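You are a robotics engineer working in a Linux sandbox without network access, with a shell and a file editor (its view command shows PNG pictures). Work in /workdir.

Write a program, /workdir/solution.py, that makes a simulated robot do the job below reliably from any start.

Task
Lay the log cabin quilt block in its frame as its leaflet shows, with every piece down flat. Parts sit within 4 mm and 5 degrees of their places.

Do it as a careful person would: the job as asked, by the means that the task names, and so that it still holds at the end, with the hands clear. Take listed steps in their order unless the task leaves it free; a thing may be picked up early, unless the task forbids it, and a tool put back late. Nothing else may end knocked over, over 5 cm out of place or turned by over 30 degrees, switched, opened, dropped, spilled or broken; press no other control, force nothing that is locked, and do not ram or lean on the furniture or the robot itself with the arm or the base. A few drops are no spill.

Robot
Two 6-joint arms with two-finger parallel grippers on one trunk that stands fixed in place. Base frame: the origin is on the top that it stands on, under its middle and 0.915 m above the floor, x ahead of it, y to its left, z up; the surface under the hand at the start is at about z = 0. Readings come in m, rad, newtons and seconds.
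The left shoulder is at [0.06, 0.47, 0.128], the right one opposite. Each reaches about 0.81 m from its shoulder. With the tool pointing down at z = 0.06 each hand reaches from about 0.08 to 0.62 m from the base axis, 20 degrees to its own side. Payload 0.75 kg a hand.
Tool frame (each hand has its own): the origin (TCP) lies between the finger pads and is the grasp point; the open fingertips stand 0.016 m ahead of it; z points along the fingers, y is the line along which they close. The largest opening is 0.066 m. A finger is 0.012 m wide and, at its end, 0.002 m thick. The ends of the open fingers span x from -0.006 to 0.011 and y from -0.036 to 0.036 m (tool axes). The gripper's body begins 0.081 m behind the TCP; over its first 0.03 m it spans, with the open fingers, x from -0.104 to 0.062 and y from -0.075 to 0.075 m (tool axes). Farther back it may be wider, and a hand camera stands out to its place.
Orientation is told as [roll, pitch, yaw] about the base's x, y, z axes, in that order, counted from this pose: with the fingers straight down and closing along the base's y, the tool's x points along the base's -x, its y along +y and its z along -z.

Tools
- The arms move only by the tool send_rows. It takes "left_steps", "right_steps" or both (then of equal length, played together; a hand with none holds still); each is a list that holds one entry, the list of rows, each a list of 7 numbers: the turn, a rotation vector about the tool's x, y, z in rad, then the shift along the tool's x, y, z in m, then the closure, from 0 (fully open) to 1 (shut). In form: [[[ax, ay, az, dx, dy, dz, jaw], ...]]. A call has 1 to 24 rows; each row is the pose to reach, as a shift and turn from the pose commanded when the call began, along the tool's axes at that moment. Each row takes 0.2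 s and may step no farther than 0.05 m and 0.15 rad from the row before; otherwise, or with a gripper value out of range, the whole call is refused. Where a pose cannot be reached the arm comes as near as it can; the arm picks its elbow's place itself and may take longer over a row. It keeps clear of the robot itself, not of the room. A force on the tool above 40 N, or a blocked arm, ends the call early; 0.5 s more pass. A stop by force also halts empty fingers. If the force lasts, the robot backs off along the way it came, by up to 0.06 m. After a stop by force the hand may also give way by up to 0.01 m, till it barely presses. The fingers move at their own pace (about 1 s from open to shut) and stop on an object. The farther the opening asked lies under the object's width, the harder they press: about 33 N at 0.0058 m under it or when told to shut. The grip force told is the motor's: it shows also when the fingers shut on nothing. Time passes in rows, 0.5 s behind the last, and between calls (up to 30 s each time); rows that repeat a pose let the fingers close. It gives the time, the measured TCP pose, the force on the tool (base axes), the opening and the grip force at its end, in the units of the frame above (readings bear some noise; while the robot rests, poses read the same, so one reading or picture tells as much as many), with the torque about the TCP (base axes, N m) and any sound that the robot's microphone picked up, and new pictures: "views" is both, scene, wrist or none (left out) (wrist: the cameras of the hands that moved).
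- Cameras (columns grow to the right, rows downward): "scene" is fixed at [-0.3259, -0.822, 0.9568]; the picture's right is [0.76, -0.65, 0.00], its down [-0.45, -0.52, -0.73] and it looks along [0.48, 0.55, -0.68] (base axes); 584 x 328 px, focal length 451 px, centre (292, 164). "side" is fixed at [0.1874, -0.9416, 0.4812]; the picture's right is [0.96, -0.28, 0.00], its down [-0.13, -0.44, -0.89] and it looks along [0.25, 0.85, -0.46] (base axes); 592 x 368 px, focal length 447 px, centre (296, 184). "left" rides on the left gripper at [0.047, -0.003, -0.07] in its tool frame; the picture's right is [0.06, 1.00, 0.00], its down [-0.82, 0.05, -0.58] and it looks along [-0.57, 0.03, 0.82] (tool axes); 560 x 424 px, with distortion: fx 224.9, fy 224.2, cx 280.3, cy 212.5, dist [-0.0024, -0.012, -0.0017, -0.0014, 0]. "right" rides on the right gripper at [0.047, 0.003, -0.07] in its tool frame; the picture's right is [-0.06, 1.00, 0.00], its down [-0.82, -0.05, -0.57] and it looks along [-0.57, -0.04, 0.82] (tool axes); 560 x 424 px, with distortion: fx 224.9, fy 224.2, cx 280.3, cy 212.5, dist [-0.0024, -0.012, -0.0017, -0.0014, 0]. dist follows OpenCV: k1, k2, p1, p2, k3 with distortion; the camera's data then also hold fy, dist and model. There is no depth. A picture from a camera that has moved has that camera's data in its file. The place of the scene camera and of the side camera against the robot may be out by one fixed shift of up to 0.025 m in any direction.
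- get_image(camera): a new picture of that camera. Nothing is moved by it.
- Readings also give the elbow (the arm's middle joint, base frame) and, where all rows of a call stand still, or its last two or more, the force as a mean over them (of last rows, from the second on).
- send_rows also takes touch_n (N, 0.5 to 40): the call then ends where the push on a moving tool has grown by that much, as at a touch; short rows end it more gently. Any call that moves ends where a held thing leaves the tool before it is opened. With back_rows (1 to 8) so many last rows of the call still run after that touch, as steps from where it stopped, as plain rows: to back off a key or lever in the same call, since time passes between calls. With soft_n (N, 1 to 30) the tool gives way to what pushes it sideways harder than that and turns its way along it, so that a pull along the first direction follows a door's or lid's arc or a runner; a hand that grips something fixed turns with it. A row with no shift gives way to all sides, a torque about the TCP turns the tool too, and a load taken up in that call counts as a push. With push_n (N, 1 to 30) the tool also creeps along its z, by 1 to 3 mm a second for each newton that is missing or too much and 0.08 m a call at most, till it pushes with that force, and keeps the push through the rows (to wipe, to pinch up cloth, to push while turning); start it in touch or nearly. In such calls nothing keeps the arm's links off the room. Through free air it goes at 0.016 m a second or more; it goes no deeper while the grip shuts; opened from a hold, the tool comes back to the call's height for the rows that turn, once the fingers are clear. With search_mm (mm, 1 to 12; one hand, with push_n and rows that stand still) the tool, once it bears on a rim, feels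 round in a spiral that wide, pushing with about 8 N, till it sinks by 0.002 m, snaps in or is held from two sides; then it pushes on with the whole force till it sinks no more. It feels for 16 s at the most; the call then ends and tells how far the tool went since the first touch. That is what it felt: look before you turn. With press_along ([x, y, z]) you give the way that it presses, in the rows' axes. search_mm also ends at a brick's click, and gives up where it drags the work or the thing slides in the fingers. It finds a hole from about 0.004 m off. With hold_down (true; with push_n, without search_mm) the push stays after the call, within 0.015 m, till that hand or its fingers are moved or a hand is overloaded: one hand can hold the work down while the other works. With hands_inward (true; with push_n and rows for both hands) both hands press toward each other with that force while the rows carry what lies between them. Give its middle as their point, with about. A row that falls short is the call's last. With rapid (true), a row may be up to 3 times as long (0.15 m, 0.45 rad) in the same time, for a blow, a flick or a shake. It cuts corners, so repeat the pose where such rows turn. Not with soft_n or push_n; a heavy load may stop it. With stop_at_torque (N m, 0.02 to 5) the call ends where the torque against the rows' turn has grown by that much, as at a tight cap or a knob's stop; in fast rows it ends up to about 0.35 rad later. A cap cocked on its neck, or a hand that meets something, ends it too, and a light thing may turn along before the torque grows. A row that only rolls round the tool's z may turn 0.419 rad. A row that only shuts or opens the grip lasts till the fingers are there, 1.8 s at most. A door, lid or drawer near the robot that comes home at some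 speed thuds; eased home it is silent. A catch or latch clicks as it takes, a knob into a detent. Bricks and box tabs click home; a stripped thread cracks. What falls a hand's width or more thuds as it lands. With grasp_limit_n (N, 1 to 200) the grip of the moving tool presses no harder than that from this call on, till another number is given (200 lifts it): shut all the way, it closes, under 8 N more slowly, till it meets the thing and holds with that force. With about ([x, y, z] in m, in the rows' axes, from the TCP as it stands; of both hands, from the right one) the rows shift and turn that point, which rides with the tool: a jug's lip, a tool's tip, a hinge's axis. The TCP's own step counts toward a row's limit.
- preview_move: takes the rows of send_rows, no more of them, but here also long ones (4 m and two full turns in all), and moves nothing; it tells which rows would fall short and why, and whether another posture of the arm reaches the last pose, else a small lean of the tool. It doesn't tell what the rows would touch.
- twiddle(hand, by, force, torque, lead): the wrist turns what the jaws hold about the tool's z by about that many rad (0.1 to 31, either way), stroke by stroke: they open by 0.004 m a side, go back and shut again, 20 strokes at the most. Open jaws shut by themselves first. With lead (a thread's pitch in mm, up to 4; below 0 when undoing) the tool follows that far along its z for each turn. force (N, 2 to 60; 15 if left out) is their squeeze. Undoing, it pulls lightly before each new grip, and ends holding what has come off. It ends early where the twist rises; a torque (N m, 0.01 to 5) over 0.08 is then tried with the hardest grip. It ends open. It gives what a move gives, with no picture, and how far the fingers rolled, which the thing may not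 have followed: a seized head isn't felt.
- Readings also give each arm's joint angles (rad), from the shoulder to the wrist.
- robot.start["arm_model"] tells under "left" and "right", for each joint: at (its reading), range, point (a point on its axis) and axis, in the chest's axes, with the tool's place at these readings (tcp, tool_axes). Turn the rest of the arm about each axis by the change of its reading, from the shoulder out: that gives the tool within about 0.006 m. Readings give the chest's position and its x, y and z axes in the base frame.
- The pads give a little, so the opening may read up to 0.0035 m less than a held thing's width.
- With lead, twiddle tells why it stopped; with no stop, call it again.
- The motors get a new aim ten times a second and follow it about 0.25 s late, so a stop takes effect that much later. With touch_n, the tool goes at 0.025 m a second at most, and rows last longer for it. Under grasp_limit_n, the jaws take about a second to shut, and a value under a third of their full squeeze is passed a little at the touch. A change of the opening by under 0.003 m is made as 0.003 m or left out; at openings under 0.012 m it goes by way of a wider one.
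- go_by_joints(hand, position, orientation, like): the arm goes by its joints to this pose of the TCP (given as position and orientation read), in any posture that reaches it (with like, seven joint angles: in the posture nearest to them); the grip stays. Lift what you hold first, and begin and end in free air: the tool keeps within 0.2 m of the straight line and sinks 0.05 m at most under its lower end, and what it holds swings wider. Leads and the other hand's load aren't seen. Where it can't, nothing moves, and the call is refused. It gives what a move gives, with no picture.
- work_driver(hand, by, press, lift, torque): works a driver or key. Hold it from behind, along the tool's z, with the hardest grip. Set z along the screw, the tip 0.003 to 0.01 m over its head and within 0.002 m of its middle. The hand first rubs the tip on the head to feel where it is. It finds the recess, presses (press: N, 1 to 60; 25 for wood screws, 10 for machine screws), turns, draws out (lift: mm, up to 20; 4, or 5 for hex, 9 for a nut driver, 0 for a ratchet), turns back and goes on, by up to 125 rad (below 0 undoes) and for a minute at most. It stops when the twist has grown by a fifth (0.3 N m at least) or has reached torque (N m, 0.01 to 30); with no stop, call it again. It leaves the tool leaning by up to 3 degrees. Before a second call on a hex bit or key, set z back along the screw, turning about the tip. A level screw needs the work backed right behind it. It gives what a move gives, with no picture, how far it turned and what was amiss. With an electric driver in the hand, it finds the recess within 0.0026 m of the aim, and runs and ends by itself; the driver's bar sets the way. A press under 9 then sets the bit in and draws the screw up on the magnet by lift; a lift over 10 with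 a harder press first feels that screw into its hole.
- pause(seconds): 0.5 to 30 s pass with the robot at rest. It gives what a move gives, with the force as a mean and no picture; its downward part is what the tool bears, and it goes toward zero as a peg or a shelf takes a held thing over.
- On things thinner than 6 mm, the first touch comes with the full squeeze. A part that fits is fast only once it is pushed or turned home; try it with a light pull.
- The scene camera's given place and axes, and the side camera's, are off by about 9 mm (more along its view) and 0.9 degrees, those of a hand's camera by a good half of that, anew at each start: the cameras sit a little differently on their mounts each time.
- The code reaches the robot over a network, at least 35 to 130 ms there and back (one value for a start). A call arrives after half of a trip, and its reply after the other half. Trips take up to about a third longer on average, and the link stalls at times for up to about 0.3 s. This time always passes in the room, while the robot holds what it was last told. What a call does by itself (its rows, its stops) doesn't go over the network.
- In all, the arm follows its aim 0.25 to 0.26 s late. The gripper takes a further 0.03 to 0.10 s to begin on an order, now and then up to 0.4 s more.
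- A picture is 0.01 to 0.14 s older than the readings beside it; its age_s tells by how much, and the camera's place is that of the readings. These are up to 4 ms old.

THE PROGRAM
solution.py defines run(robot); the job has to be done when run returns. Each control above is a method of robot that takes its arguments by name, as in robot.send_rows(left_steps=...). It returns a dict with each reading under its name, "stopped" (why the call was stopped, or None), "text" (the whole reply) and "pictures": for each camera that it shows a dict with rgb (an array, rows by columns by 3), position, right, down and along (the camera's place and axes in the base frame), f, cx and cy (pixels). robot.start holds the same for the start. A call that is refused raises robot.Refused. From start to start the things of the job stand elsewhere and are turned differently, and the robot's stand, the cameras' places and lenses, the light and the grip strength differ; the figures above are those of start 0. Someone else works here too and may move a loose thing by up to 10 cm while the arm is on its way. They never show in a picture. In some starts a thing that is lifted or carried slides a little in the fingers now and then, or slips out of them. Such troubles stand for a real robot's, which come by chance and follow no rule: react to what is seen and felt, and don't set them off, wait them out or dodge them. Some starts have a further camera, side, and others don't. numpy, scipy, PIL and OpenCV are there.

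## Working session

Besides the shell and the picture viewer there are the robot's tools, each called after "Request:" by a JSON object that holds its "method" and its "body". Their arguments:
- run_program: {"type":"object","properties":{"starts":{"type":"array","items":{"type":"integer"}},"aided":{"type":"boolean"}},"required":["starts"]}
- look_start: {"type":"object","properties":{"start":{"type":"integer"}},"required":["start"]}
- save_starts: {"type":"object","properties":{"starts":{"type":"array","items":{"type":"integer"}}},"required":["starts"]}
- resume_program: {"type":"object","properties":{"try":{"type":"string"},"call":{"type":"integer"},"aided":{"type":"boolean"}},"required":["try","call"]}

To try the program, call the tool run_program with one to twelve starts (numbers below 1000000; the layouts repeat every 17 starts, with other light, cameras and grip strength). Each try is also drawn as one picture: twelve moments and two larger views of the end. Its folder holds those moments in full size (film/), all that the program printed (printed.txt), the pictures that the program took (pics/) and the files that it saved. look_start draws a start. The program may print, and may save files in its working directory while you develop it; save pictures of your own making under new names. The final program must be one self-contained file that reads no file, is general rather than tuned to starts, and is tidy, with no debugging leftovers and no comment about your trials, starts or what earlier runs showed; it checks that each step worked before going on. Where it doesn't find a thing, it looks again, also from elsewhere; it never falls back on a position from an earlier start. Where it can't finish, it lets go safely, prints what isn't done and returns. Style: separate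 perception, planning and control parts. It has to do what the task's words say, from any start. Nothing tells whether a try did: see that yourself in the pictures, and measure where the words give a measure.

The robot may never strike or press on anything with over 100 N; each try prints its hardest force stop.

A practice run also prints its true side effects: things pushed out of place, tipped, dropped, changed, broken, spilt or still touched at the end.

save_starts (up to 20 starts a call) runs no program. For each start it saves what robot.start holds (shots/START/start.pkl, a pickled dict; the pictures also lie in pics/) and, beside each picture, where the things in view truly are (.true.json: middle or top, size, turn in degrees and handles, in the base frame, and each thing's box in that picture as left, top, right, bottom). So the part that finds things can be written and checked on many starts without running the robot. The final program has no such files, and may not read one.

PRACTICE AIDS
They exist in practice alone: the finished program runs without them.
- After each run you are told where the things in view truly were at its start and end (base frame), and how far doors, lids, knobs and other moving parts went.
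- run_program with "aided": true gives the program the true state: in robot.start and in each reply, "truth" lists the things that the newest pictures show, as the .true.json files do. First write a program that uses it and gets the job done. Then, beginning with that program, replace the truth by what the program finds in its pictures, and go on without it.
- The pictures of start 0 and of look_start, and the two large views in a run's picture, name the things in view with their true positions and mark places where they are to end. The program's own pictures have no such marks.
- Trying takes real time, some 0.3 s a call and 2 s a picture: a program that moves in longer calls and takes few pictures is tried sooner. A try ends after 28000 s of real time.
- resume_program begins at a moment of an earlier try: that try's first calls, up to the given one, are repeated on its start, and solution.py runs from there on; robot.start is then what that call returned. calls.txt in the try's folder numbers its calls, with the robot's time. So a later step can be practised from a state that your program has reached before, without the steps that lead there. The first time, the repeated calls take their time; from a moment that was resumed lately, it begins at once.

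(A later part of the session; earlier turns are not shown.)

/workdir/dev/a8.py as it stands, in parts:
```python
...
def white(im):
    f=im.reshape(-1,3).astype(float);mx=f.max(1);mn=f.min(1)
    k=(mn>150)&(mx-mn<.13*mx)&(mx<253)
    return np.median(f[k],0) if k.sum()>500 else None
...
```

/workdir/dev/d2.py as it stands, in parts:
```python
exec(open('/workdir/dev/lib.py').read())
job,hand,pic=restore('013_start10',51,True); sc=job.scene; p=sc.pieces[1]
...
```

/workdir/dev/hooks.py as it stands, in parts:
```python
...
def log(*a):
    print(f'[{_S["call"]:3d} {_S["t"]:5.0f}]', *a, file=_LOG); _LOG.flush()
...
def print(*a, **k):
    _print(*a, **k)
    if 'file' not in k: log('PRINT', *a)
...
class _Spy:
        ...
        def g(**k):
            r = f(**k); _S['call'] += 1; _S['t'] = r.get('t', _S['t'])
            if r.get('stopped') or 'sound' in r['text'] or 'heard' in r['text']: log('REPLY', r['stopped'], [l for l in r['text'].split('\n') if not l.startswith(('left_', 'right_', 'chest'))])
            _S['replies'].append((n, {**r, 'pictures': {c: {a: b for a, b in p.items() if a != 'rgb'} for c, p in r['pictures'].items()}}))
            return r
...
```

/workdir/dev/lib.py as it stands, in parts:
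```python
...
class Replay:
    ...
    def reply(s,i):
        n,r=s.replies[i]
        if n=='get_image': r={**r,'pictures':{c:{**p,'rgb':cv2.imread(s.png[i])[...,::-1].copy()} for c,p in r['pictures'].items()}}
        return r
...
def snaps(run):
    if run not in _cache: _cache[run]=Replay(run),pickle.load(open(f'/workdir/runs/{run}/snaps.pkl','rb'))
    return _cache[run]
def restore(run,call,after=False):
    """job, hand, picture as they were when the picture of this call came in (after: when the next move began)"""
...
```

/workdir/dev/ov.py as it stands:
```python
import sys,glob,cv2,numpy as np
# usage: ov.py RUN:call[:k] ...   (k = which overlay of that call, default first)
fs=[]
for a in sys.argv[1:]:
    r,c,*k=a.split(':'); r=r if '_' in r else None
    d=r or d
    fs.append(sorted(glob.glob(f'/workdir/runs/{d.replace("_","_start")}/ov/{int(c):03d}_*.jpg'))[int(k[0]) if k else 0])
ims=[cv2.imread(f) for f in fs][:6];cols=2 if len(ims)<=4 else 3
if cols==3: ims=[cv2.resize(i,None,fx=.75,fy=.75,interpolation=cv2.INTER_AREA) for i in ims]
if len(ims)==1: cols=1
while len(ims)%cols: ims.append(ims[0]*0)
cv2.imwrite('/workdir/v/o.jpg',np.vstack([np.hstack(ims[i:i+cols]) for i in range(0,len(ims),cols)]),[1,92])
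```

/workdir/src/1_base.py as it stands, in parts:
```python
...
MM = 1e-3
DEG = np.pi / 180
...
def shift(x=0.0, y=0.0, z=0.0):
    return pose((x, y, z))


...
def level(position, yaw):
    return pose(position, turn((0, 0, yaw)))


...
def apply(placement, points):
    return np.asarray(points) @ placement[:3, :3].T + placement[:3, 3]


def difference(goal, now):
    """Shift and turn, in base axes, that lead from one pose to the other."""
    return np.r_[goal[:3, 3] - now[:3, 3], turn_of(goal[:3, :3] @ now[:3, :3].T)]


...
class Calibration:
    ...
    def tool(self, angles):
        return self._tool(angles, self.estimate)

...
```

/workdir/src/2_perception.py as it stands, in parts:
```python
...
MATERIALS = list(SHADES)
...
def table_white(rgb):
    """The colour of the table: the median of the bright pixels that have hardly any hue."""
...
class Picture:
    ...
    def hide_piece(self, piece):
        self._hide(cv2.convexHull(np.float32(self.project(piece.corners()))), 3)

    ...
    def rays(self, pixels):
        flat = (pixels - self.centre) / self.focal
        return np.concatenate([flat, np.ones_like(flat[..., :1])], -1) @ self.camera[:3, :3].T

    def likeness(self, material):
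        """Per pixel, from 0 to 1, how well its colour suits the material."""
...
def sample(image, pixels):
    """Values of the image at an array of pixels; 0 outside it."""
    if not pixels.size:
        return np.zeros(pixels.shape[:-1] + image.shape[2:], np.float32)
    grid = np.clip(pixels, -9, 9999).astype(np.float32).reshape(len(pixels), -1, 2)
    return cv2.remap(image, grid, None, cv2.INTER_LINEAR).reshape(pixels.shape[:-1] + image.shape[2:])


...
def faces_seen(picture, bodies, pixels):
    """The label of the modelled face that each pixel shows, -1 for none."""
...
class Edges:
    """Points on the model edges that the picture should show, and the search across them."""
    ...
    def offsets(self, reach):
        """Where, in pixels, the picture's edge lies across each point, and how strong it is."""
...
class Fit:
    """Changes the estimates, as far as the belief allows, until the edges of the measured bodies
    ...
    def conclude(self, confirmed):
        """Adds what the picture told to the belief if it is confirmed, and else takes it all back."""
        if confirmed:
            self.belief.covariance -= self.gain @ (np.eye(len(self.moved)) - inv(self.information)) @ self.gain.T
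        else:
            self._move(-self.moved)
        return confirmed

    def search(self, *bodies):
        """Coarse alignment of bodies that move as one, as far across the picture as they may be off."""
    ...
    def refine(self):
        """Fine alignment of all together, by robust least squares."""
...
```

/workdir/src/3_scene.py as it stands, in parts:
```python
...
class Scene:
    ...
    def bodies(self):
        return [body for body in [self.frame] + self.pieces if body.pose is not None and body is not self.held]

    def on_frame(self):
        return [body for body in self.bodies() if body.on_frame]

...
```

```bash
cd /workdir && grep -n "short cream" runs/014_start0/log.txt | cut -c1-70 | tail -7; grep -n "short cream" runs/014_start2/log.txt | cut -c1-70 | tail -7;  python3 dev/ov.py 014_0:328 :330 :336 014_2:397 014_10:121 014_2:241:1 ; cat /tmp/s1 /tmp/s2; ps aux | grep snap.py | head -3
```

```text
509:[329   592]   find_piece short cream log False False
511:[331   595]   find_piece short cream log False False
513:[333   600]   find_piece short cream log False False
515:[335   604]   find_piece short cream log False False
517:[337   609]   find_piece short cream log False False
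519:[339   612]   find_piece short cream log False False
520:[339   612] PRINT Not done, as the short cream log is not to be fo
625:[398   726]   find_piece short cream log False False
627:[400   730]   find_piece short cream log False False
629:[402   735]   find_piece short cream log False False
631:[404   739]   find_piece short cream log False False
633:[406   745]   find_piece short cream log False False
635:[408   748]   find_piece short cream log False False
636:[408   748] PRINT Not done, as the short cream log is not to be fo
agent     4077  0.0  0.0   4320  2640 ?        S    09:28   0:00 grep snap.pyTraceback (most recent call last):
  File "/workdir/dev/ov.py", line 7, in <module>
    fs.append(sorted(glob.glob(f'/workdir/runs/{d.replace("_","_start")}/ov/{int(c):03d}_*.jpg'))[int(k[0]) if k else 0])
              ~~~~~~~~~~~~~~~~~~~~~~~~~~~~~~~~~~~~~~~~~~~~~~~~~~~~~~~~~~~~~~~~~~~~~~~~~~~~~~~~~~~^^^^^^^^^^^^^^^^^^^^^^^
IndexError: list index out of range
```

View /workdir/v/o.jpg

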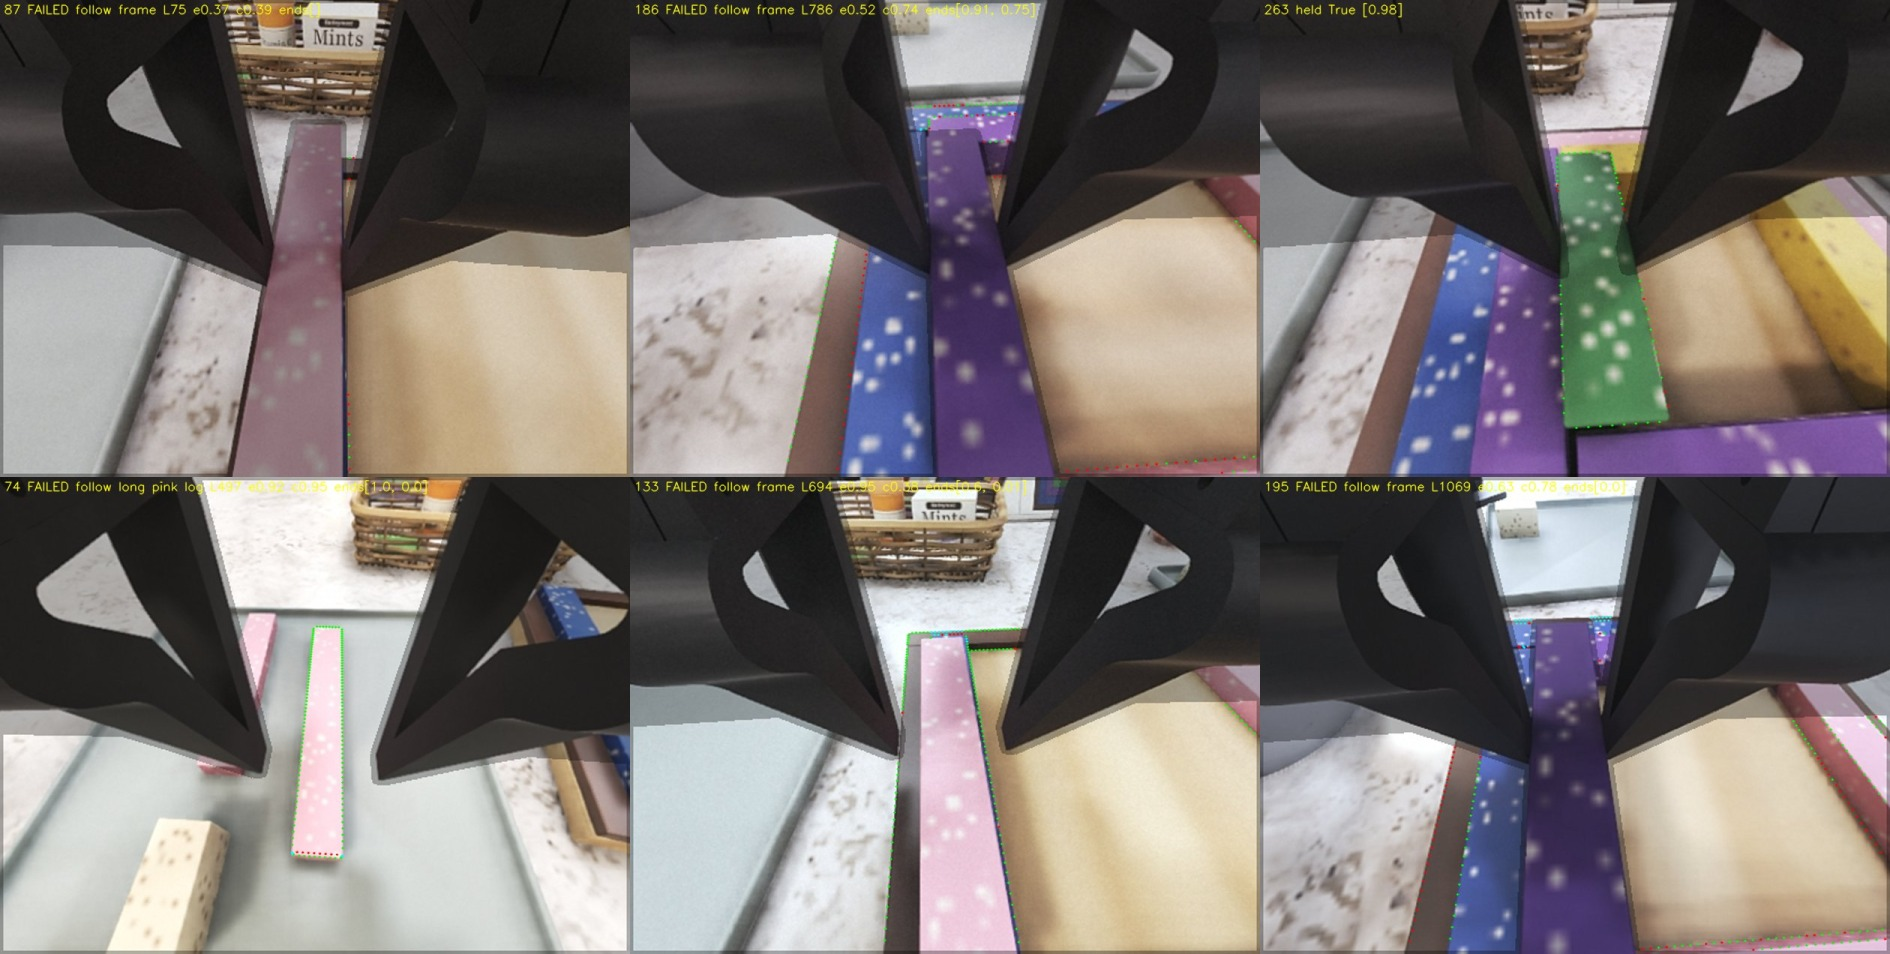

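```bash
cd /workdir && python3 dev/ov.py 014_0:329 :331 :337 014_2:398 014_10:121:1 014_2:241:1 ; while pgrep -f snap.py >/dev/null; do sleep 3; done; cat /tmp/s1 /tmp/s2
```

```text
014_start0 340 340 256
014_start1 85 85 58
014_start4 231 231 174
014_start10 140 140 96
014_start3 299 299 204
014_start2 409 409 310
```

View /workdir/v/o.jpg

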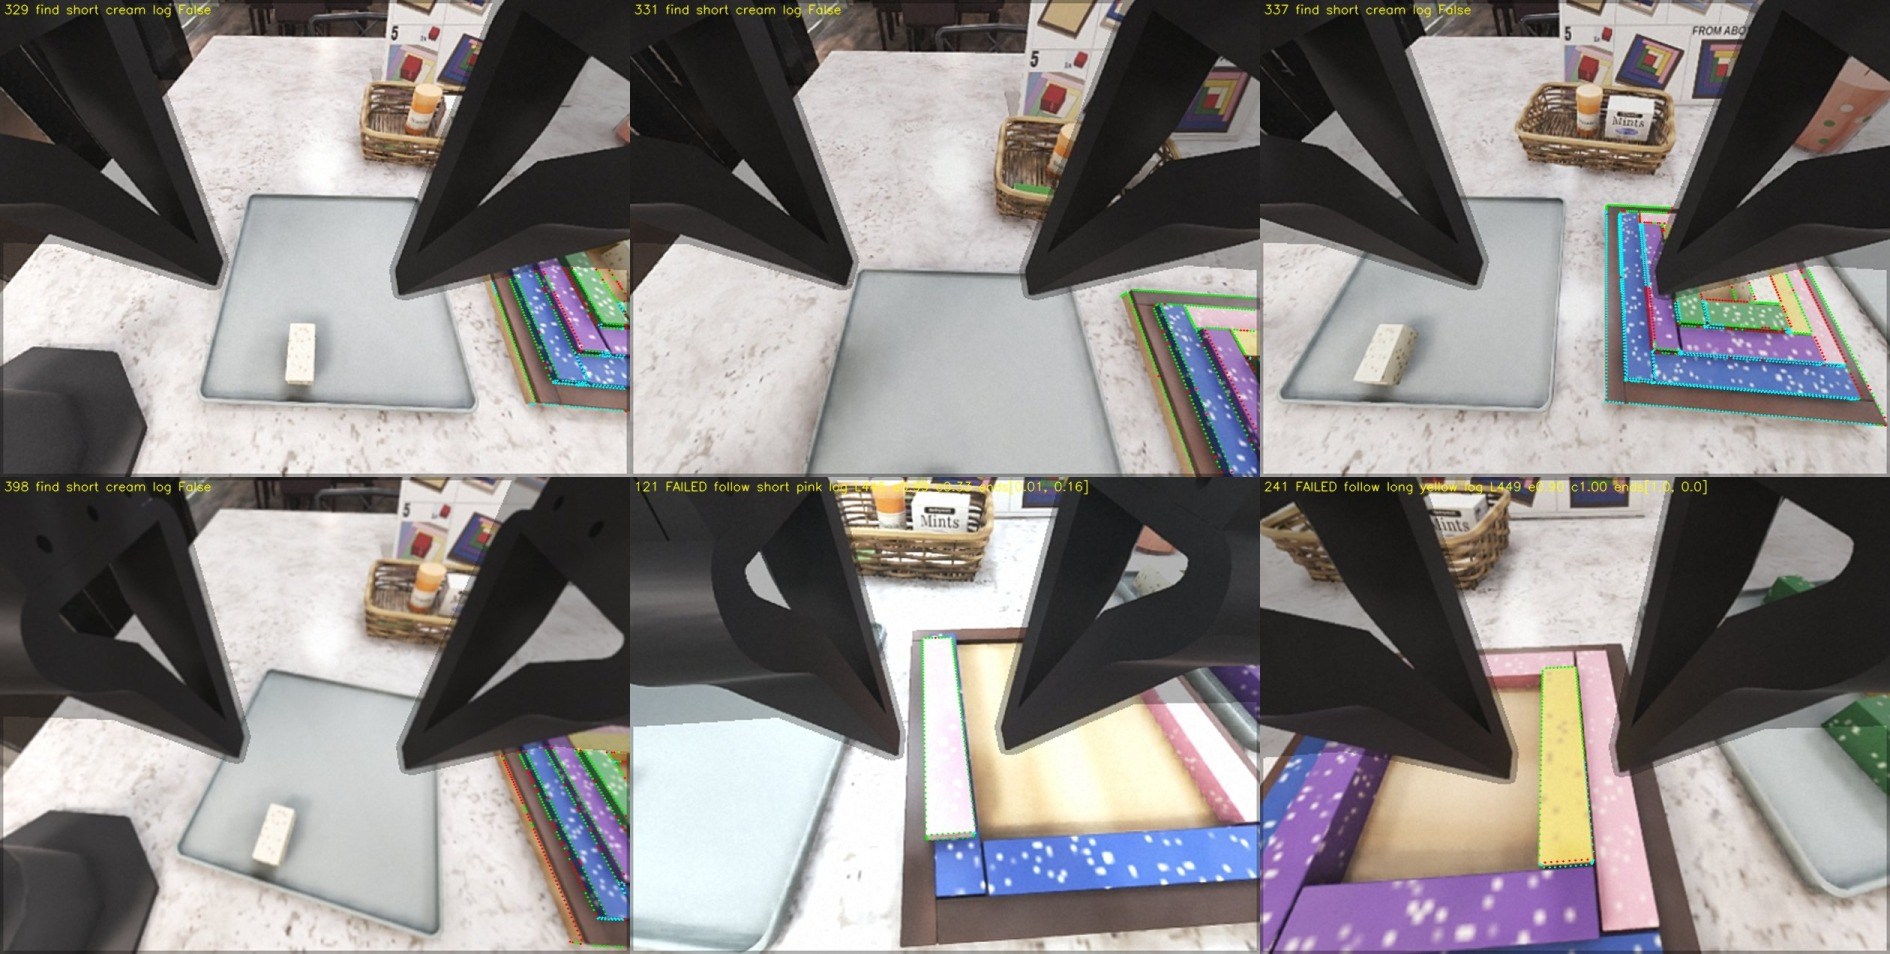

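```bash
cd /workdir && cat > dev/d3.py <<'EOF'
exec(open('/workdir/dev/lib.py').read())
import json
# colours of visible faces
def truth(st):
    T={}
    for f in glob.glob(f'/workdir/shots/{st%17}/pics/*.true.json'):
        d=json.load(open(f))
        for t in d.get('things',d): T[t['name']]=t
    return T
rows=[]
for run in sys.argv[2:]:
    st=int(run.split('start')[1]); T=truth(st); rb,ss=snaps(run)
    for c,a in sorted(ss):
        if not a: continue
        job,hand,pic=restore(run,c,True); sc=job.scene
        if sc.frame.pose is None: continue
        for p in sc.pieces:
            if p.pose is None and 'cream' in p.name: p.pose=level(T[p.name]['centre'],T[p.name]['yaw']*DEG)
        B=sc.bodies()+([sc.held] if sc.held else [])
        if sc.held: sc.held.pose=pic.tool@job.grip
        px=np.dstack(np.meshgrid(np.arange(0,560,3.),np.arange(0,424,3.)))
        lab=faces_seen(pic,B,px); lab[sample(pic.clear,px)<.99]=-2
        col=sample(pic.rgb,px); w=table_white(rb.reply(c-1)['pictures'][hand.arm.side]['rgb'])
        for l in np.unique(lab[lab>=0]):
            m=cv2.erode(np.uint8(lab==l),np.ones((3,3)))>0
            if m.sum()<12: continue
            mat=MATERIALS[l//6%len(MATERIALS)]
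            rows.append((st,c,hand.outward,mat,l%6==5,np.median(col[m],0),hand.camera.white,w,sample(pic.likeness(mat),px)[m].mean()))
pickle.dump(rows,open(sys.argv[1],'wb'))
EOF
export OMP_NUM_THREADS=1; python3 dev/d3.py /tmp/c1.pkl 014_start0 014_start1 014_start4 014_start10 & python3 dev/d3.py /tmp/c2.pkl  014_start3 014_start2; wait
cat > dev/d4.py <<'EOF'
import pickle,numpy as np,cv2
np.set_printoptions(suppress=True,linewidth=200,precision=2)
R=pickle.load(open('/tmp/c1.pkl','rb'))+pickle.load(open('/tmp/c2.pkl','rb'))
for st in sorted({r[0] for r in R}):
    for h in (1,-1):
        q=[r for r in R if r[0]==st and r[2]==h]; w=np.array([r[7] for r in q]); print(st,h,q[0][6],np.percentile(w.mean(1),[2,50,98]))
for mat in 'blue purple green red yellow pink cream rim wood'.split():
    for top in (1,0):
        q=[r for r in R if r[3]==mat and r[4]==top]
        hsv=cv2.cvtColor(np.float32([[r[5]/r[6] for r in q]]),cv2.COLOR_RGB2HSV)[0]
        m={'red':0,'rim':0,'pink':330}.get(mat,np.median(hsv[:,0])); hsv[:,0]=(hsv[:,0]-m+180)%360-180+m
        P=[1,10,50,90,99]
        print(mat,top,len(q),'h',np.percentile(hsv[:,0],P).round(),'s',np.percentile(hsv[:,1],P),'v',np.percentile(hsv[:,2],P),'lik',np.percentile([r[8] for r in q],[1,10,50]))
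EOF
python3 dev/d4.py
```

```text
0 1 [230. 224. 223.] [185.   206.   231.67]
0 -1 [208. 203. 204.] [171.67 192.17 210.33]
1 1 [226.  221.5 217.5] [186.33 218.33 231.67]
1 -1 [235.5 235.  233. ] [213.   229.   242.33]
2 1 [237.5 230.5 228. ] [197.16 216.67 229.67]
2 -1 [230.  223.5 220. ] [198.8  220.   234.33]
3 1 [231.  214.5 205. ] [177.33 211.5  218.33]
3 -1 [228.5 223.5 220. ] [184.   211.67 233.01]
4 1 [238.5 224.5 219. ] [195.66 212.67 229.67]
4 -1 [224.  227.5 232.5] [195.67 215.   232.  ]
10 1 [211.5 213.  215.5] [178.   204.67 227.33]
10 -1 [231. 234. 233.] [210.33 225.33 240.  ]
blue 1 632 h [221. 222. 225. 227. 229.] s [0.29 0.44 0.52 0.57 0.59] v [0.57 0.69 0.85 0.94 1.  ] lik [0.66 0.92 0.95]
blue 0 102 h [223. 224. 227. 230. 233.] s [0.35 0.4  0.47 0.54 0.6 ] v [0.24 0.32 0.37 0.44 0.5 ] lik [0.74 0.79 0.93]
purple 1 397 h [263. 265. 269. 271. 273.] s [0.29 0.37 0.42 0.47 0.48] v [0.54 0.63 0.82 0.91 0.97] lik [0.65 0.92 0.95]
purple 0 158 h [238. 264. 278. 303. 320.] s [0.09 0.24 0.38 0.44 0.48] v [0.25 0.29 0.38 0.5  0.85] lik [0.   0.01 0.56]
green 1 186 h [117. 126. 130. 133. 160.] s [0.05 0.27 0.34 0.39 0.4 ] v [0.41 0.53 0.73 0.81 0.87] lik [0.21 0.74 0.93]
green 0 114 h [ 81. 100. 126. 135. 143.] s [0.04 0.22 0.35 0.4  0.42] v [0.22 0.26 0.38 0.54 0.73] lik [0.   0.28 0.91]
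red 1 36 h [-7. -3. -2. -0.  1.] s [0.34 0.46 0.51 0.56 0.59] v [0.73 0.86 0.92 0.97 1.01] lik [0.26 0.64 0.79]
red 0 44 h [-86.   0.   1.   2.   5.] s [0.09 0.47 0.64 0.67 0.69] v [0.35 0.45 0.63 0.79 0.9 ] lik [0.04 0.67 0.94]
yellow 1 265 h [46. 50. 53. 55. 67.] s [0.21 0.34 0.41 0.54 0.58] v [0.46 0.91 1.02 1.09 1.13] lik [0.33 0.96 0.99]
yellow 0 94 h [33. 36. 40. 51. 72.] s [0.07 0.48 0.64 0.68 0.69] v [0.27 0.49 0.7  0.81 0.97] lik [0.   0.35 0.86]
pink 1 617 h [315. 325. 331. 341. 346.] s [0.08 0.1  0.13 0.21 0.25] v [0.85 0.92 1.02 1.1  1.14] lik [0.49 0.77 0.97]
pink 0 252 h [336. 341. 351. 361. 364.] s [0.28 0.31 0.35 0.42 0.45] v [0.32 0.46 0.69 0.84 0.9 ] lik [0.   0.   0.33]
cream 1 123 h [ 44.  48.  75. 128. 226.] s [0.   0.02 0.03 0.08 0.1 ] v [0.8  0.97 1.07 1.13 1.14] lik [0.   0.05 0.51]
cream 0 169 h [35. 39. 48. 56. 64.] s [0.06 0.07 0.13 0.24 0.36] v [0.53 0.64 0.8  0.88 0.92] lik [0.04 0.14 0.53]
rim 1 477 h [-6.  4. 13. 16. 18.] s [0.09 0.14 0.22 0.28 0.32] v [0.29 0.35 0.43 0.55 0.76] lik [0.59 0.9  1.  ]
rim 0 11 h [ 5. 14. 17. 19. 20.] s [0.11 0.14 0.2  0.3  0.32] v [0.23 0.24 0.31 0.39 0.4 ] lik [0.91 0.93 0.98]
wood 1 441 h [29. 35. 39. 41. 43.] s [0.16 0.2  0.24 0.36 0.42] v [0.62 0.82 0.95 1.03 1.09] lik [0.31 0.81 0.96]
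wood 0 58 h [26. 28. 32. 36. 37.] s [0.34 0.37 0.41 0.43 0.44] v [0.41 0.48 0.69 0.81 0.84] lik [0.   0.   0.76]
```

```bash
cd /workdir && cat > dev/d5.py <<'EOF'
exec(open('/workdir/dev/lib.py').read())
import json
def truth(st):
    T={}
    for f in glob.glob(f'/workdir/shots/{st%17}/pics/*.true.json'):
        d=json.load(open(f))
        for t in d.get('things',d): T[t['name']]=t
    return T
for run in sys.argv[1:]:
    st=int(run.split('start')[1]); T=truth(st); rb,ss=snaps(run)
    for c in (11,19,21,37,39):
        if (c,True) not in ss: continue
        job,hand,pic=restore(run,c,True); sc=job.scene
        for p in sc.pieces:
            if p.pose is None: p.pose=level(T[p.name]['centre'],T[p.name]['yaw']*DEG)
        B=sc.bodies()
        px=np.dstack(np.meshgrid(np.arange(0,560,2.),np.arange(0,424,2.)))
        lab=faces_seen(pic,B,px); ok=sample(pic.clear,px)>.99; col=sample(pic.rgb,px)
        r=pic.rays(px); g=pic.camera[:3,3]-r*pic.camera[2,3]/r[...,2:]
        tray=np.zeros(lab.shape,bool); near=tray.copy()
        for n in ('long log tray','short log tray'):
            if n in T:
                l=abs(apply(inv(level(T[n]['centre'],T[n]['yaw']*DEG)),g))[...,:2]-np.array(T[n]['size'][:2])/2; tray|=l.max(2)<-.02; near|=l.max(2)<.02
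        table=~near&(lab<0)&(g[...,0]>.1)&(g[...,0]<.46)&(abs(g[...,1])<.45)&(r[...,2]<0)
        mat=np.where(lab<0,-1,lab//6%len(MATERIALS)); out=f'{st} {c} w{hand.camera.white.round()}'
        for n,m in (('table',table),('tray',tray&(lab<0)),('ctop',(mat==6)&(lab%6==5)),('cside',(mat==6)&(lab%6!=5))):
            m=cv2.erode(np.uint8(m&ok),np.ones((3,3)))>0
            if m.sum()>8: out+=f' {n}{np.median(col[m],0).round().astype(int)}'
        print(out)
EOF
python3 dev/d5.py 014_start0 014_start1 014_start2 014_start3 014_start4 014_start10
```

```text
0 11 w[208. 203. 204.] table[181 177 178] ctop[225 222 218] cside[151 134 113]
0 19 w[230. 224. 223.] table[211 206 204] tray[168 169 170] ctop[233 230 221]
0 21 w[230. 224. 223.] table[193 186 183] tray[177 178 178] ctop[233 229 220] cside[164 150 132]
1 11 w[236. 235. 233.] table[251 250 249] ctop[254 254 254] cside[172 158 133]
1 19 w[226. 222. 218.] table[190 190 187] ctop[234 230 221]
1 21 w[226. 222. 218.] table[196 199 195] ctop[255 253 242] cside[171 159 132]
1 37 w[226. 222. 218.] table[184 184 180]
1 39 w[226. 222. 218.] table[192 195 191] ctop[251 246 234] cside[185 174 148]
2 11 w[230. 224. 220.] table[240 234 231] tray[144 148 145] ctop[254 251 241]
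2 19 w[238. 230. 228.] table[203 202 199] ctop[254 249 239]
2 21 w[238. 230. 228.] table[174 173 169] ctop[233 228 219] cside[167 155 133]
2 37 w[238. 230. 228.] table[224 219 218]
3 11 w[228. 224. 220.] table[213 208 204] ctop[131 130 123] cside[156 156 148]
3 19 w[231. 214. 205.] table[224 208 200] tray[170 161 152] ctop[240 226 210]
3 21 w[231. 214. 205.] table[197 180 171] tray[183 174 165] ctop[244 229 214] cside[189 170 149]
4 11 w[224. 228. 232.] table[234 237 244] tray[128 139 144] ctop[255 255 255]
4 19 w[238. 224. 219.] table[242 228 222] tray[185 182 181] ctop[255 254 240]
4 21 w[238. 224. 219.] table[179 162 154] tray[185 182 179] ctop[255 242 228] cside[176 162 143]
4 37 w[238. 224. 219.] table[214 196 187] tray[183 179 176]
4 39 w[238. 224. 219.] table[222 208 202] tray[163 161 160] ctop[248 234 219] cside[196 182 164]
10 11 w[231. 234. 233.] table[234 239 243] tray[145 156 156]
10 19 w[212. 213. 216.] table[203 208 211] tray[164 174 176] ctop[224 230 228]
10 21 w[212. 213. 216.] table[188 190 192] tray[164 174 178] ctop[223 229 226] cside[167 166 153]
```

```bash
cd /workdir && cat > dev/d6.py <<'EOF'
exec(open('/workdir/dev/lib.py').read())
# frame-follow metrics at true and displaced poses
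rng=np.random.default_rng(0); rows=[]
def metrics(pic,B,group):
    e=Edges(pic,B,group)
    if len(e.point)<8: return [0]*5
    o,s=e.offsets(3); scale=pic.focal[0]/apply(inv(pic.camera),e.point)[:,2]*MM
    w=e.length; tol=np.clip(.6*scale,1,2)+~e.alone*.7
    f=(abs(o)<tol)&(s>9)
    b=(e.inside!=e.outside)
    ac=e.normal[:,None]*np.c_[[2,3,4]]; ins,out=(sample(pic.rgb,e.pixel[:,None]+k*ac) for k in (-1,1))
    con=np.zeros(len(o))
    for k in np.unique(e.edge):
        m=e.edge==k; con[m]=norm(np.median(ins[m].mean(1)-out[m].mean(1),0))
    g=f&(con>12)
    return [w.sum(),np.average(f,weights=w),w[b].sum(),np.average(f,weights=w*b+1e-9),np.average(g,weights=w*b+1e-9)]
for run in sys.argv[2:]:
    rb,ss=snaps(run); log=open(f'runs/{run}/log.txt').read()
    import re
    calls=sorted({int(c) for c in re.findall(r'\[ *(\d+) +\d+\]   follow frame',log)})
    for c in calls[2::2]:
        job,hand,pic=restore(run,c); sc=job.scene
        if sc.frame.pose is None: continue
        if sc.held: sc.held.pose=pic.tool@ss.get((c,True),ss[c,False])['grip']; pic.hide_piece(sc.held)
        group=[b for b in sc.on_frame() if b is sc.frame or b.laid]; P={b:b.pose for b in group}; ref=None
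        for d in (0,5,12,35):
            a=rng.uniform(0,7); M=shift(d*MM*np.cos(a),d*MM*np.sin(a))
            for b in group: b.pose=M@P[b]
            fit=Fit(sc.belief,pic,sc.bodies(),group).search(*group).refine(); rel=inv(pic.tool)@sc.frame.pose
            if ref is None: ref=rel
            rows.append((run,c,d,norm(difference(rel,ref)[:3])/MM,sc.held is not None,*metrics(pic,sc.bodies(),group),norm(fit.moved))); fit.conclude(False)
pickle.dump(rows,open(sys.argv[1],'wb'))
EOF
export OMP_NUM_THREADS=1; time (python3 dev/d6.py /tmp/c1.pkl 014_start0 014_start1 014_start4 014_start10 & python3 dev/d6.py /tmp/c2.pkl  014_start3 014_start2; wait)
python3 - <<'EOF'
import pickle,numpy as np
np.set_printoptions(suppress=True,linewidth=200,precision=2)
R=pickle.load(open('/tmp/c1.pkl','rb'))+pickle.load(open('/tmp/c2.pkl','rb')); A=np.array([r[2:] for r in R],float)
for held in (0,1):
  for name,m in (('true',A[:,0]==0),('d5',(A[:,0]==5)&(A[:,1]>2.5)),('d12',(A[:,0]==12)&(A[:,1]>2.5)),('d35',(A[:,0]==35)&(A[:,1]>2.5))):
    m=m&(A[:,2]==held)&(A[:,3]>250); P=[0,2,10,50] if name=='true' else [50,80,95,100]
    print(held,name,m.sum(),*[np.percentile(A[m,k],P) for k in (4,6,7)],np.percentile(A[m,8],[50,90,100]))
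for r in R:
    if r[2]==0 and (r[8]<.72 or r[5]<250): print(r[0],r[1],r[4],np.array(r[5:]))
EOF
```

```text
0 true 49 [0.61 0.73 0.84 0.91] [0.61 0.7  0.82 0.91] [0.6  0.7  0.82 0.91] [1.04 1.72 3.  ]
0 d5 19 [0.49 0.68 0.95 0.98] [0.47 0.68 0.95 0.98] [0.39 0.68 0.95 0.98] [3.67 5.37 5.68]
0 d12 47 [0.4  0.54 0.62 0.79] [0.4  0.54 0.63 0.79] [0.35 0.5  0.61 0.79] [2.78 5.64 7.29]
0 d35 49 [0.26 0.41 0.57 0.68] [0.25 0.4  0.58 0.68] [0.16 0.32 0.52 0.67] [1.23 2.74 6.37]
1 true 121 [0.57 0.65 0.73 0.87] [0.54 0.6  0.7  0.87] [0.54 0.59 0.68 0.87] [0.79 1.38 2.84]
1 d5 43 [0.48 0.68 0.81 0.91] [0.45 0.69 0.89 0.91] [0.42 0.68 0.89 0.91] [1.83 4.66 5.11]
1 d12 119 [0.33 0.57 0.78 0.91] [0.31 0.58 0.8  0.91] [0.29 0.56 0.79 0.91] [2.09 4.22 5.89]
1 d35 132 [0.24 0.44 0.7  0.94] [0.24 0.4  0.72 0.94] [0.15 0.34 0.68 0.94] [1.18 2.98 5.05]
014_start0 33 True [220.52   0.92 220.52   0.92   0.92   0.23]
014_start0 49 True [175.09   0.95 175.09   0.95   0.95   1.31]
014_start0 93 True [153.83   0.95 153.83   0.95   0.95   0.49]
014_start0 107 True [222.68   0.92 222.68   0.92   0.92   0.27]
014_start0 111 True [212.32   0.94 212.32   0.94   0.94   0.3 ]
014_start0 132 True [188.07   0.77 188.07   0.77   0.77   0.56]
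014_start0 182 True [1391.73    0.75 1113.5     0.7     0.7     0.8 ]
014_start0 186 True [785.66   0.63 721.82   0.61   0.61   0.35]
014_start0 195 True [1164.01    0.65 1015.59    0.61    0.61    1.35]
014_start0 211 True [828.57   0.65 673.72   0.68   0.68   1.19]
014_start0 215 True [2031.53    0.7  1626.18    0.68    0.68    2.08]
014_start0 261 True [1835.      0.74 1343.26    0.67    0.67    0.57]
014_start1 32 True [225.87   0.93 225.87   0.93   0.93   0.64]
014_start1 48 True [213.54   0.73 213.54   0.73   0.73   0.12]
014_start4 32 True [221.52   0.96 221.52   0.96   0.96   0.41]
014_start4 52 True [211.94   0.94 211.94   0.94   0.94   0.46]
014_start4 72 True [154.13   0.94 154.13   0.94   0.94   0.23]
014_start4 86 True [196.61   0.96 196.61   0.96   0.96   0.16]
014_start4 90 True [216.48   0.94 216.48   0.94   0.94   0.4 ]
014_start4 111 True [93.83  0.7  93.83  0.7   0.7   0.41]
014_start4 195 True [1069.03    0.67  820.56    0.6     0.6     0.46]
014_start4 199 True [1993.14    0.75 1514.69    0.68    0.68    1.21]
014_start4 203 True [744.83   0.65 669.92   0.64   0.64   0.67]
014_start4 211 True [743.37   0.57 678.28   0.54   0.54   0.2 ]
014_start4 219 True [1149.17    0.69  864.48    0.6     0.6     0.69]
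014_start4 227 True [1196.69    0.69  853.66    0.59    0.59    0.43]
014_start10 42 True [224.64   0.93 224.64   0.93   0.93   0.33]
014_start10 58 True [195.43   0.94 195.43   0.94   0.94   0.49]
014_start10 62 True [204.97   0.95 204.97   0.95   0.95   0.34]
014_start10 95 True [204.32   0.95 204.32   0.95   0.95   0.83]
014_start10 99 True [216.25   0.92 216.25   0.92   0.92   0.17]
014_start10 127 False [732.85   0.61 732.85   0.61   0.6    0.98]
014_start3 49 True [212.82   0.97 212.82   0.97   0.97   0.67]
014_start3 100 True [215.84   0.97 215.84   0.97   0.97   0.25]
014_start3 131 True [240.74   0.94 236.11   0.94   0.94   0.5 ]
014_start3 202 True [917.55   0.7  737.37   0.64   0.64   0.74]
014_start2 32 True [216.25   0.94 216.25   0.94   0.94   0.34]
014_start2 49 True [213.84   0.97 213.84   0.97   0.97   0.24]
014_start2 53 True [219.67   0.96 219.67   0.96   0.96   0.23]
014_start2 101 True [210.38   0.95 210.38   0.95   0.95   0.35]
014_start2 115 True [198.8    0.96 198.8    0.96   0.96   0.24]
014_start2 119 True [218.51   0.95 218.51   0.95   0.95   0.23]
014_start2 208 False [1292.8     0.73 1115.73    0.71    0.71    0.77]
014_start2 292 True [1353.88    0.75 1181.89    0.71    0.71    0.88]
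014_start2 312 True [1334.74    0.74 1170.75    0.71    0.71    0.5 ]
real	0m59.309s
user	1m53.392s
sys	0m0.854s
```

```bash
cd /workdir && wc -l src/*.py && cat src/1_base.py
```

```text
  286 src/1_base.py
  521 src/2_perception.py
  223 src/3_scene.py
  125 src/4_control.py
  468 src/5_planning.py
 1623 total
"""Lay the log cabin quilt block in its frame.

The file has five parts: geometry, models (of the block and of the arms), perception, control and
planning.  Lengths are in metres, angles in radians, poses are 4 x 4 matrices in the base frame.
"""
from collections import namedtuple
from operator import itemgetter

import cv2
import numpy as np
from numpy.linalg import inv, norm
from scipy.ndimage import gaussian_filter1d
from scipy.spatial.transform import Rotation

MM = 1e-3
DEG = np.pi / 180


# ======================================================================================
# Geometry
# ======================================================================================

def pose(position=(0, 0, 0), rotation=None):
    result = np.eye(4)
    result[:3, 3] = position
    if rotation is not None:
        result[:3, :3] = rotation
    return result


def turn(vector):
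    return Rotation.from_rotvec(vector).as_matrix()


def turn_of(rotation):
    return Rotation.from_matrix(rotation[:3, :3]).as_rotvec()


def shift(x=0.0, y=0.0, z=0.0):
    return pose((x, y, z))


def spin(x=0.0, y=0.0, z=0.0):
    return pose(rotation=turn((x, y, z)))


def twist(step):
    return pose(step[:3], turn(step[3:]))


def level(position, yaw):
    return pose(position, turn((0, 0, yaw)))


def yaw_of(placement):
    return np.arctan2(placement[1, 0], placement[0, 0])


def tilt_of(placement):
    return np.arccos(np.clip(placement[2, 2], -1, 1))


def apply(placement, points):
    return np.asarray(points) @ placement[:3, :3].T + placement[:3, 3]


def difference(goal, now):
    """Shift and turn, in base axes, that lead from one pose to the other."""
    return np.r_[goal[:3, 3] - now[:3, 3], turn_of(goal[:3, :3] @ now[:3, :3].T)]


def displaced(placement, step):
    """The pose shifted, and turned about its own origin, in base axes."""
    return pose(placement[:3, 3] + step[:3], turn(step[3:]) @ placement[:3, :3])


def spread(across, up, tilt, yaw, along=None):
    """Six standard deviations of a pose, from millimetres and degrees."""
    return np.array([(across if along is None else along) * MM, across * MM, up * MM,
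                     tilt * DEG, tilt * DEG, yaw * DEG])


def wrap(angle, period=2 * np.pi):
    return (angle + period / 2) % period - period / 2


def unit(vectors):
    return vectors / np.maximum(norm(vectors, axis=-1, keepdims=True), 1e-12)


def ramp(value, zero, one):
    return np.clip((value - zero) / (one - zero), 0, 1)


FINGERS_DOWN = pose(rotation=np.diag([-1.0, 1.0, -1.0]))


def read_tool(reply, side):
    rotation = Rotation.from_euler('xyz', reply[side + '_orientation']).as_matrix()
    return pose(reply[side + '_position'], rotation) @ FINGERS_DOWN


# ======================================================================================
# Models
# ======================================================================================

class Mishap(Exception):
    """A step did not go as planned; it can be tried again."""


CELL = 25 * MM              # the pattern's grid
SEAM = 0.5 * MM             # a piece is this much smaller than its cells
FLOOR = 16 * MM             # height of the frame's floor
RIM_TOP = 23 * MM
RIM_SHOULDER = 21.5 * MM    # where the outline of the rounded rim shows
OPENING = 100.5 * MM        # half the width inside the rim
OUTSIDE = 118.25 * MM       # half the width of the frame
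TRAY_FLOOR = 5 * MM
WORK_DEPTH = 0.47           # what stands farther ahead is no part of the job

# The leaflet's view from above, in the order of its steps.  x and y are ranges of cells,
# x away from the robot and y to its left.
Entry = namedtuple('Entry', 'name colour x y height')
PATTERN = (
    Entry('long blue log', 'blue', (-4, 4), (3, 4), 15 * MM),
    Entry('short blue log', 'blue', (-4, -3), (-4, 3), 15 * MM),
    Entry('long pink log', 'pink', (-3, 4), (-4, -3), 15 * MM),
    Entry('short pink log', 'pink', (3, 4), (-3, 3), 15 * MM),
    Entry('long purple log', 'purple', (-3, 3), (2, 3), 23 * MM),
    Entry('short purple log', 'purple', (-3, -2), (-3, 2), 23 * MM),
    Entry('long yellow log', 'yellow', (-2, 3), (-3, -2), 23 * MM),
    Entry('short yellow log', 'yellow', (2, 3), (-2, 2), 23 * MM),
    Entry('long green log', 'green', (-2, 2), (1, 2), 31 * MM),
    Entry('short green log', 'green', (-2, -1), (-2, 1), 31 * MM),
    Entry('long cream log', 'cream', (-1, 2), (-2, -1), 31 * MM),
    Entry('short cream log', 'cream', (1, 2), (-1, 1), 31 * MM),
    Entry('red hearth square', 'red', (-1, 1), (-1, 1), 39 * MM),
)

Box = namedtuple('Box', 'centre half material')


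class Body:
    """A rigid thing, made of boxes.  Its pose is None while it is not known."""

    UNKNOWNS = 6
    pose = None

    @property
    def estimate(self):
        return self.pose

    def adjust(self, estimate, step):
        self.pose = displaced(estimate, step)


class Frame(Body):
    """A wooden slab with four rim bars.  Its origin is on the table, under its middle."""

    name = 'frame'
    on_frame = True

    def __init__(self):
        self.boxes = [Box(np.array([0, 0, FLOOR / 2]), np.array([OUTSIDE, OUTSIDE, FLOOR / 2]), 'wood')]
        width = 8.75 * MM
        middle = OUTSIDE - width
        for quarter in range(4):
            rotation = turn((0, 0, quarter * np.pi / 2))
            self.boxes.append(Box(rotation @ (middle, width, (FLOOR + RIM_SHOULDER) / 2),
                                  abs(rotation @ (width, middle, (RIM_SHOULDER - FLOOR) / 2)), 'rim'))


class Piece(Body):
    """A log or the hearth.  Its origin is its middle, x runs along it and z is up."""

    def __init__(self, entry):
        self.entry, self.name, self.colour = entry, entry.name, entry.colour
        cells = np.array([np.ptp(entry.x), np.ptp(entry.y)])
        self.size = np.array([cells.max() * CELL - SEAM, cells.min() * CELL - SEAM, entry.height])
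        self.place = level((np.mean(entry.x) * CELL, np.mean(entry.y) * CELL, FLOOR + entry.height / 2),
                           0.0 if cells[0] >= cells[1] else np.pi / 2)
        self.boxes = [Box(np.zeros(3), self.size / 2, self.colour)]
        self.on_frame = False       # it rests on the frame and moves with it
        self.laid = False
        self.print = None           # what its top looked like when it was last taken

    def corners(self):
        return apply(self.pose, (np.indices((2, 2, 2)).reshape(3, -1).T - 0.5) * self.size)

    def freedom(self, along, across, up, tilt):
        """A spread, from how many millimetres the middle may shift and the ends may rise."""
        half = self.size[0] / 2
        return np.array([along, across, up, tilt / max(half, 0.05), tilt / half, across / half]) * MM


class Chain:
    """The kinematics of one arm, from the robot's own model."""

    JOINTS = [0, 1, 3, 4, 5, 6]
    STRAIGHTEST_ELBOW = 0.5

    def __init__(self, start, side):
        model, chest = start['arm_model'][side], np.asarray(start['chest position'])
        self.side = side
        self.rest = np.array(model['at'])[self.JOINTS]
        self.points = np.array(model['point'])[self.JOINTS] + chest
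        self.axes = unit(np.array(model['axis'])[self.JOINTS])
        self.tool = pose(model['tcp'] + chest, Rotation.from_matrix(np.transpose(model['tool_axes'])).as_matrix())
        self.shoulder = self.points[1]
        self.wrist = apply(inv(self.tool), self.points[4])
        stretched = self.rest.copy()
        stretched[2] = self.STRAIGHTEST_ELBOW
        self.span = norm(apply(self.forward(stretched)[0], self.wrist) - self.shoulder)

    def forward(self, angles):
        """The tool's pose and its Jacobian."""
        motion, points, axes = np.eye(4), [], []
        for point, axis, rotation in zip(self.points, self.axes, turn(self.axes * (angles - self.rest)[:, None])):
            points.append(apply(motion, point))
            axes.append(motion[:3, :3] @ axis)
            motion = motion @ pose(point - rotation @ point, rotation)
        tool = motion @ self.tool
        return tool, np.hstack([np.cross(axes, tool[:3, 3] - points), axes]).T

    def inverse(self, goal, angles):
        for _ in range(30):
            tool, jacobian = self.forward(angles)
            error = difference(goal, tool)
            if abs(error).max() < 1e-6:
                return angles
            step = np.linalg.solve(jacobian.T @ jacobian + 1e-6 * np.eye(6), jacobian.T @ error)
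            angles = angles + step / max(1, abs(step).max() / 0.2)
        raise Mishap('a pose is out of reach')

    def angles_in(self, reply):
        """The joint angles that give the pose read, which is finer than the angles read."""
        return self.inverse(read_tool(reply, self.side), np.array(reply[self.side + '_joint angles'])[self.JOINTS])

    def reaches(self, tool):
        return norm(apply(tool, self.wrist) - self.shoulder) <= self.span

    def drawn_in(self, tool):
        """The pose, moved level toward the shoulder if it is beyond reach."""
        out = apply(tool, self.wrist) - self.shoulder
        excess = norm(out[:2]) - np.sqrt(max(self.span ** 2 - out[2] ** 2, 0.01))
        return shift(*-unit(out[:2]) * max(excess, 0)) @ tool


class Calibration:
    """Where the middle between an arm's fingers truly is, for the angles that its motors read.

    The unknowns are the errors of the arm's foot, of its joints' zeros and of the hand, and a
    remainder that holds only nearby.
    """

    UNKNOWNS = 24
    FOOT, ZEROS, HAND, REMAINDER = (slice(first, first + 6) for first in range(0, UNKNOWNS, 6))
    SPREAD = np.r_[spread(3, 5, 0.4, 0), np.array([0.6, 0.6, 0.6, 2.6, 1.7, 2.6]) * DEG,
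                   spread(0.5, 2, 0.25, 0), spread(0.4, 0.4, 0.12, 0.1)]
    PADS = shift(x=3.5 * MM)        # their middle lies off the axis of the last joint

    def __init__(self, chain):
        self.chain, self.estimate = chain, np.zeros(self.UNKNOWNS)

    def adjust(self, estimate, step):
        self.estimate = estimate + step

    def _ends(self, estimate):
        foot = pose(self.chain.shoulder) @ twist(estimate[self.FOOT]) @ pose(-self.chain.shoulder)
        return foot, self.PADS @ twist(estimate[self.HAND]) @ twist(estimate[self.REMAINDER])

    def _tool(self, angles, estimate):
        foot, hand = self._ends(estimate)
        return foot @ self.chain.forward(angles + estimate[self.ZEROS])[0] @ hand

    def tool(self, angles):
        return self._tool(angles, self.estimate)

    def angles_for(self, tool, near):
        (foot, hand), zeros = self._ends(self.estimate), self.estimate[self.ZEROS]
        return self.chain.inverse(inv(foot) @ tool @ inv(hand), near + zeros) - zeros

    def jacobian(self, angles):
        tool = self.tool(angles)
        return np.transpose([difference(self._tool(angles, self.estimate + step), tool) / 1e-5
                             for step in 1e-5 * np.eye(self.UNKNOWNS)])
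```

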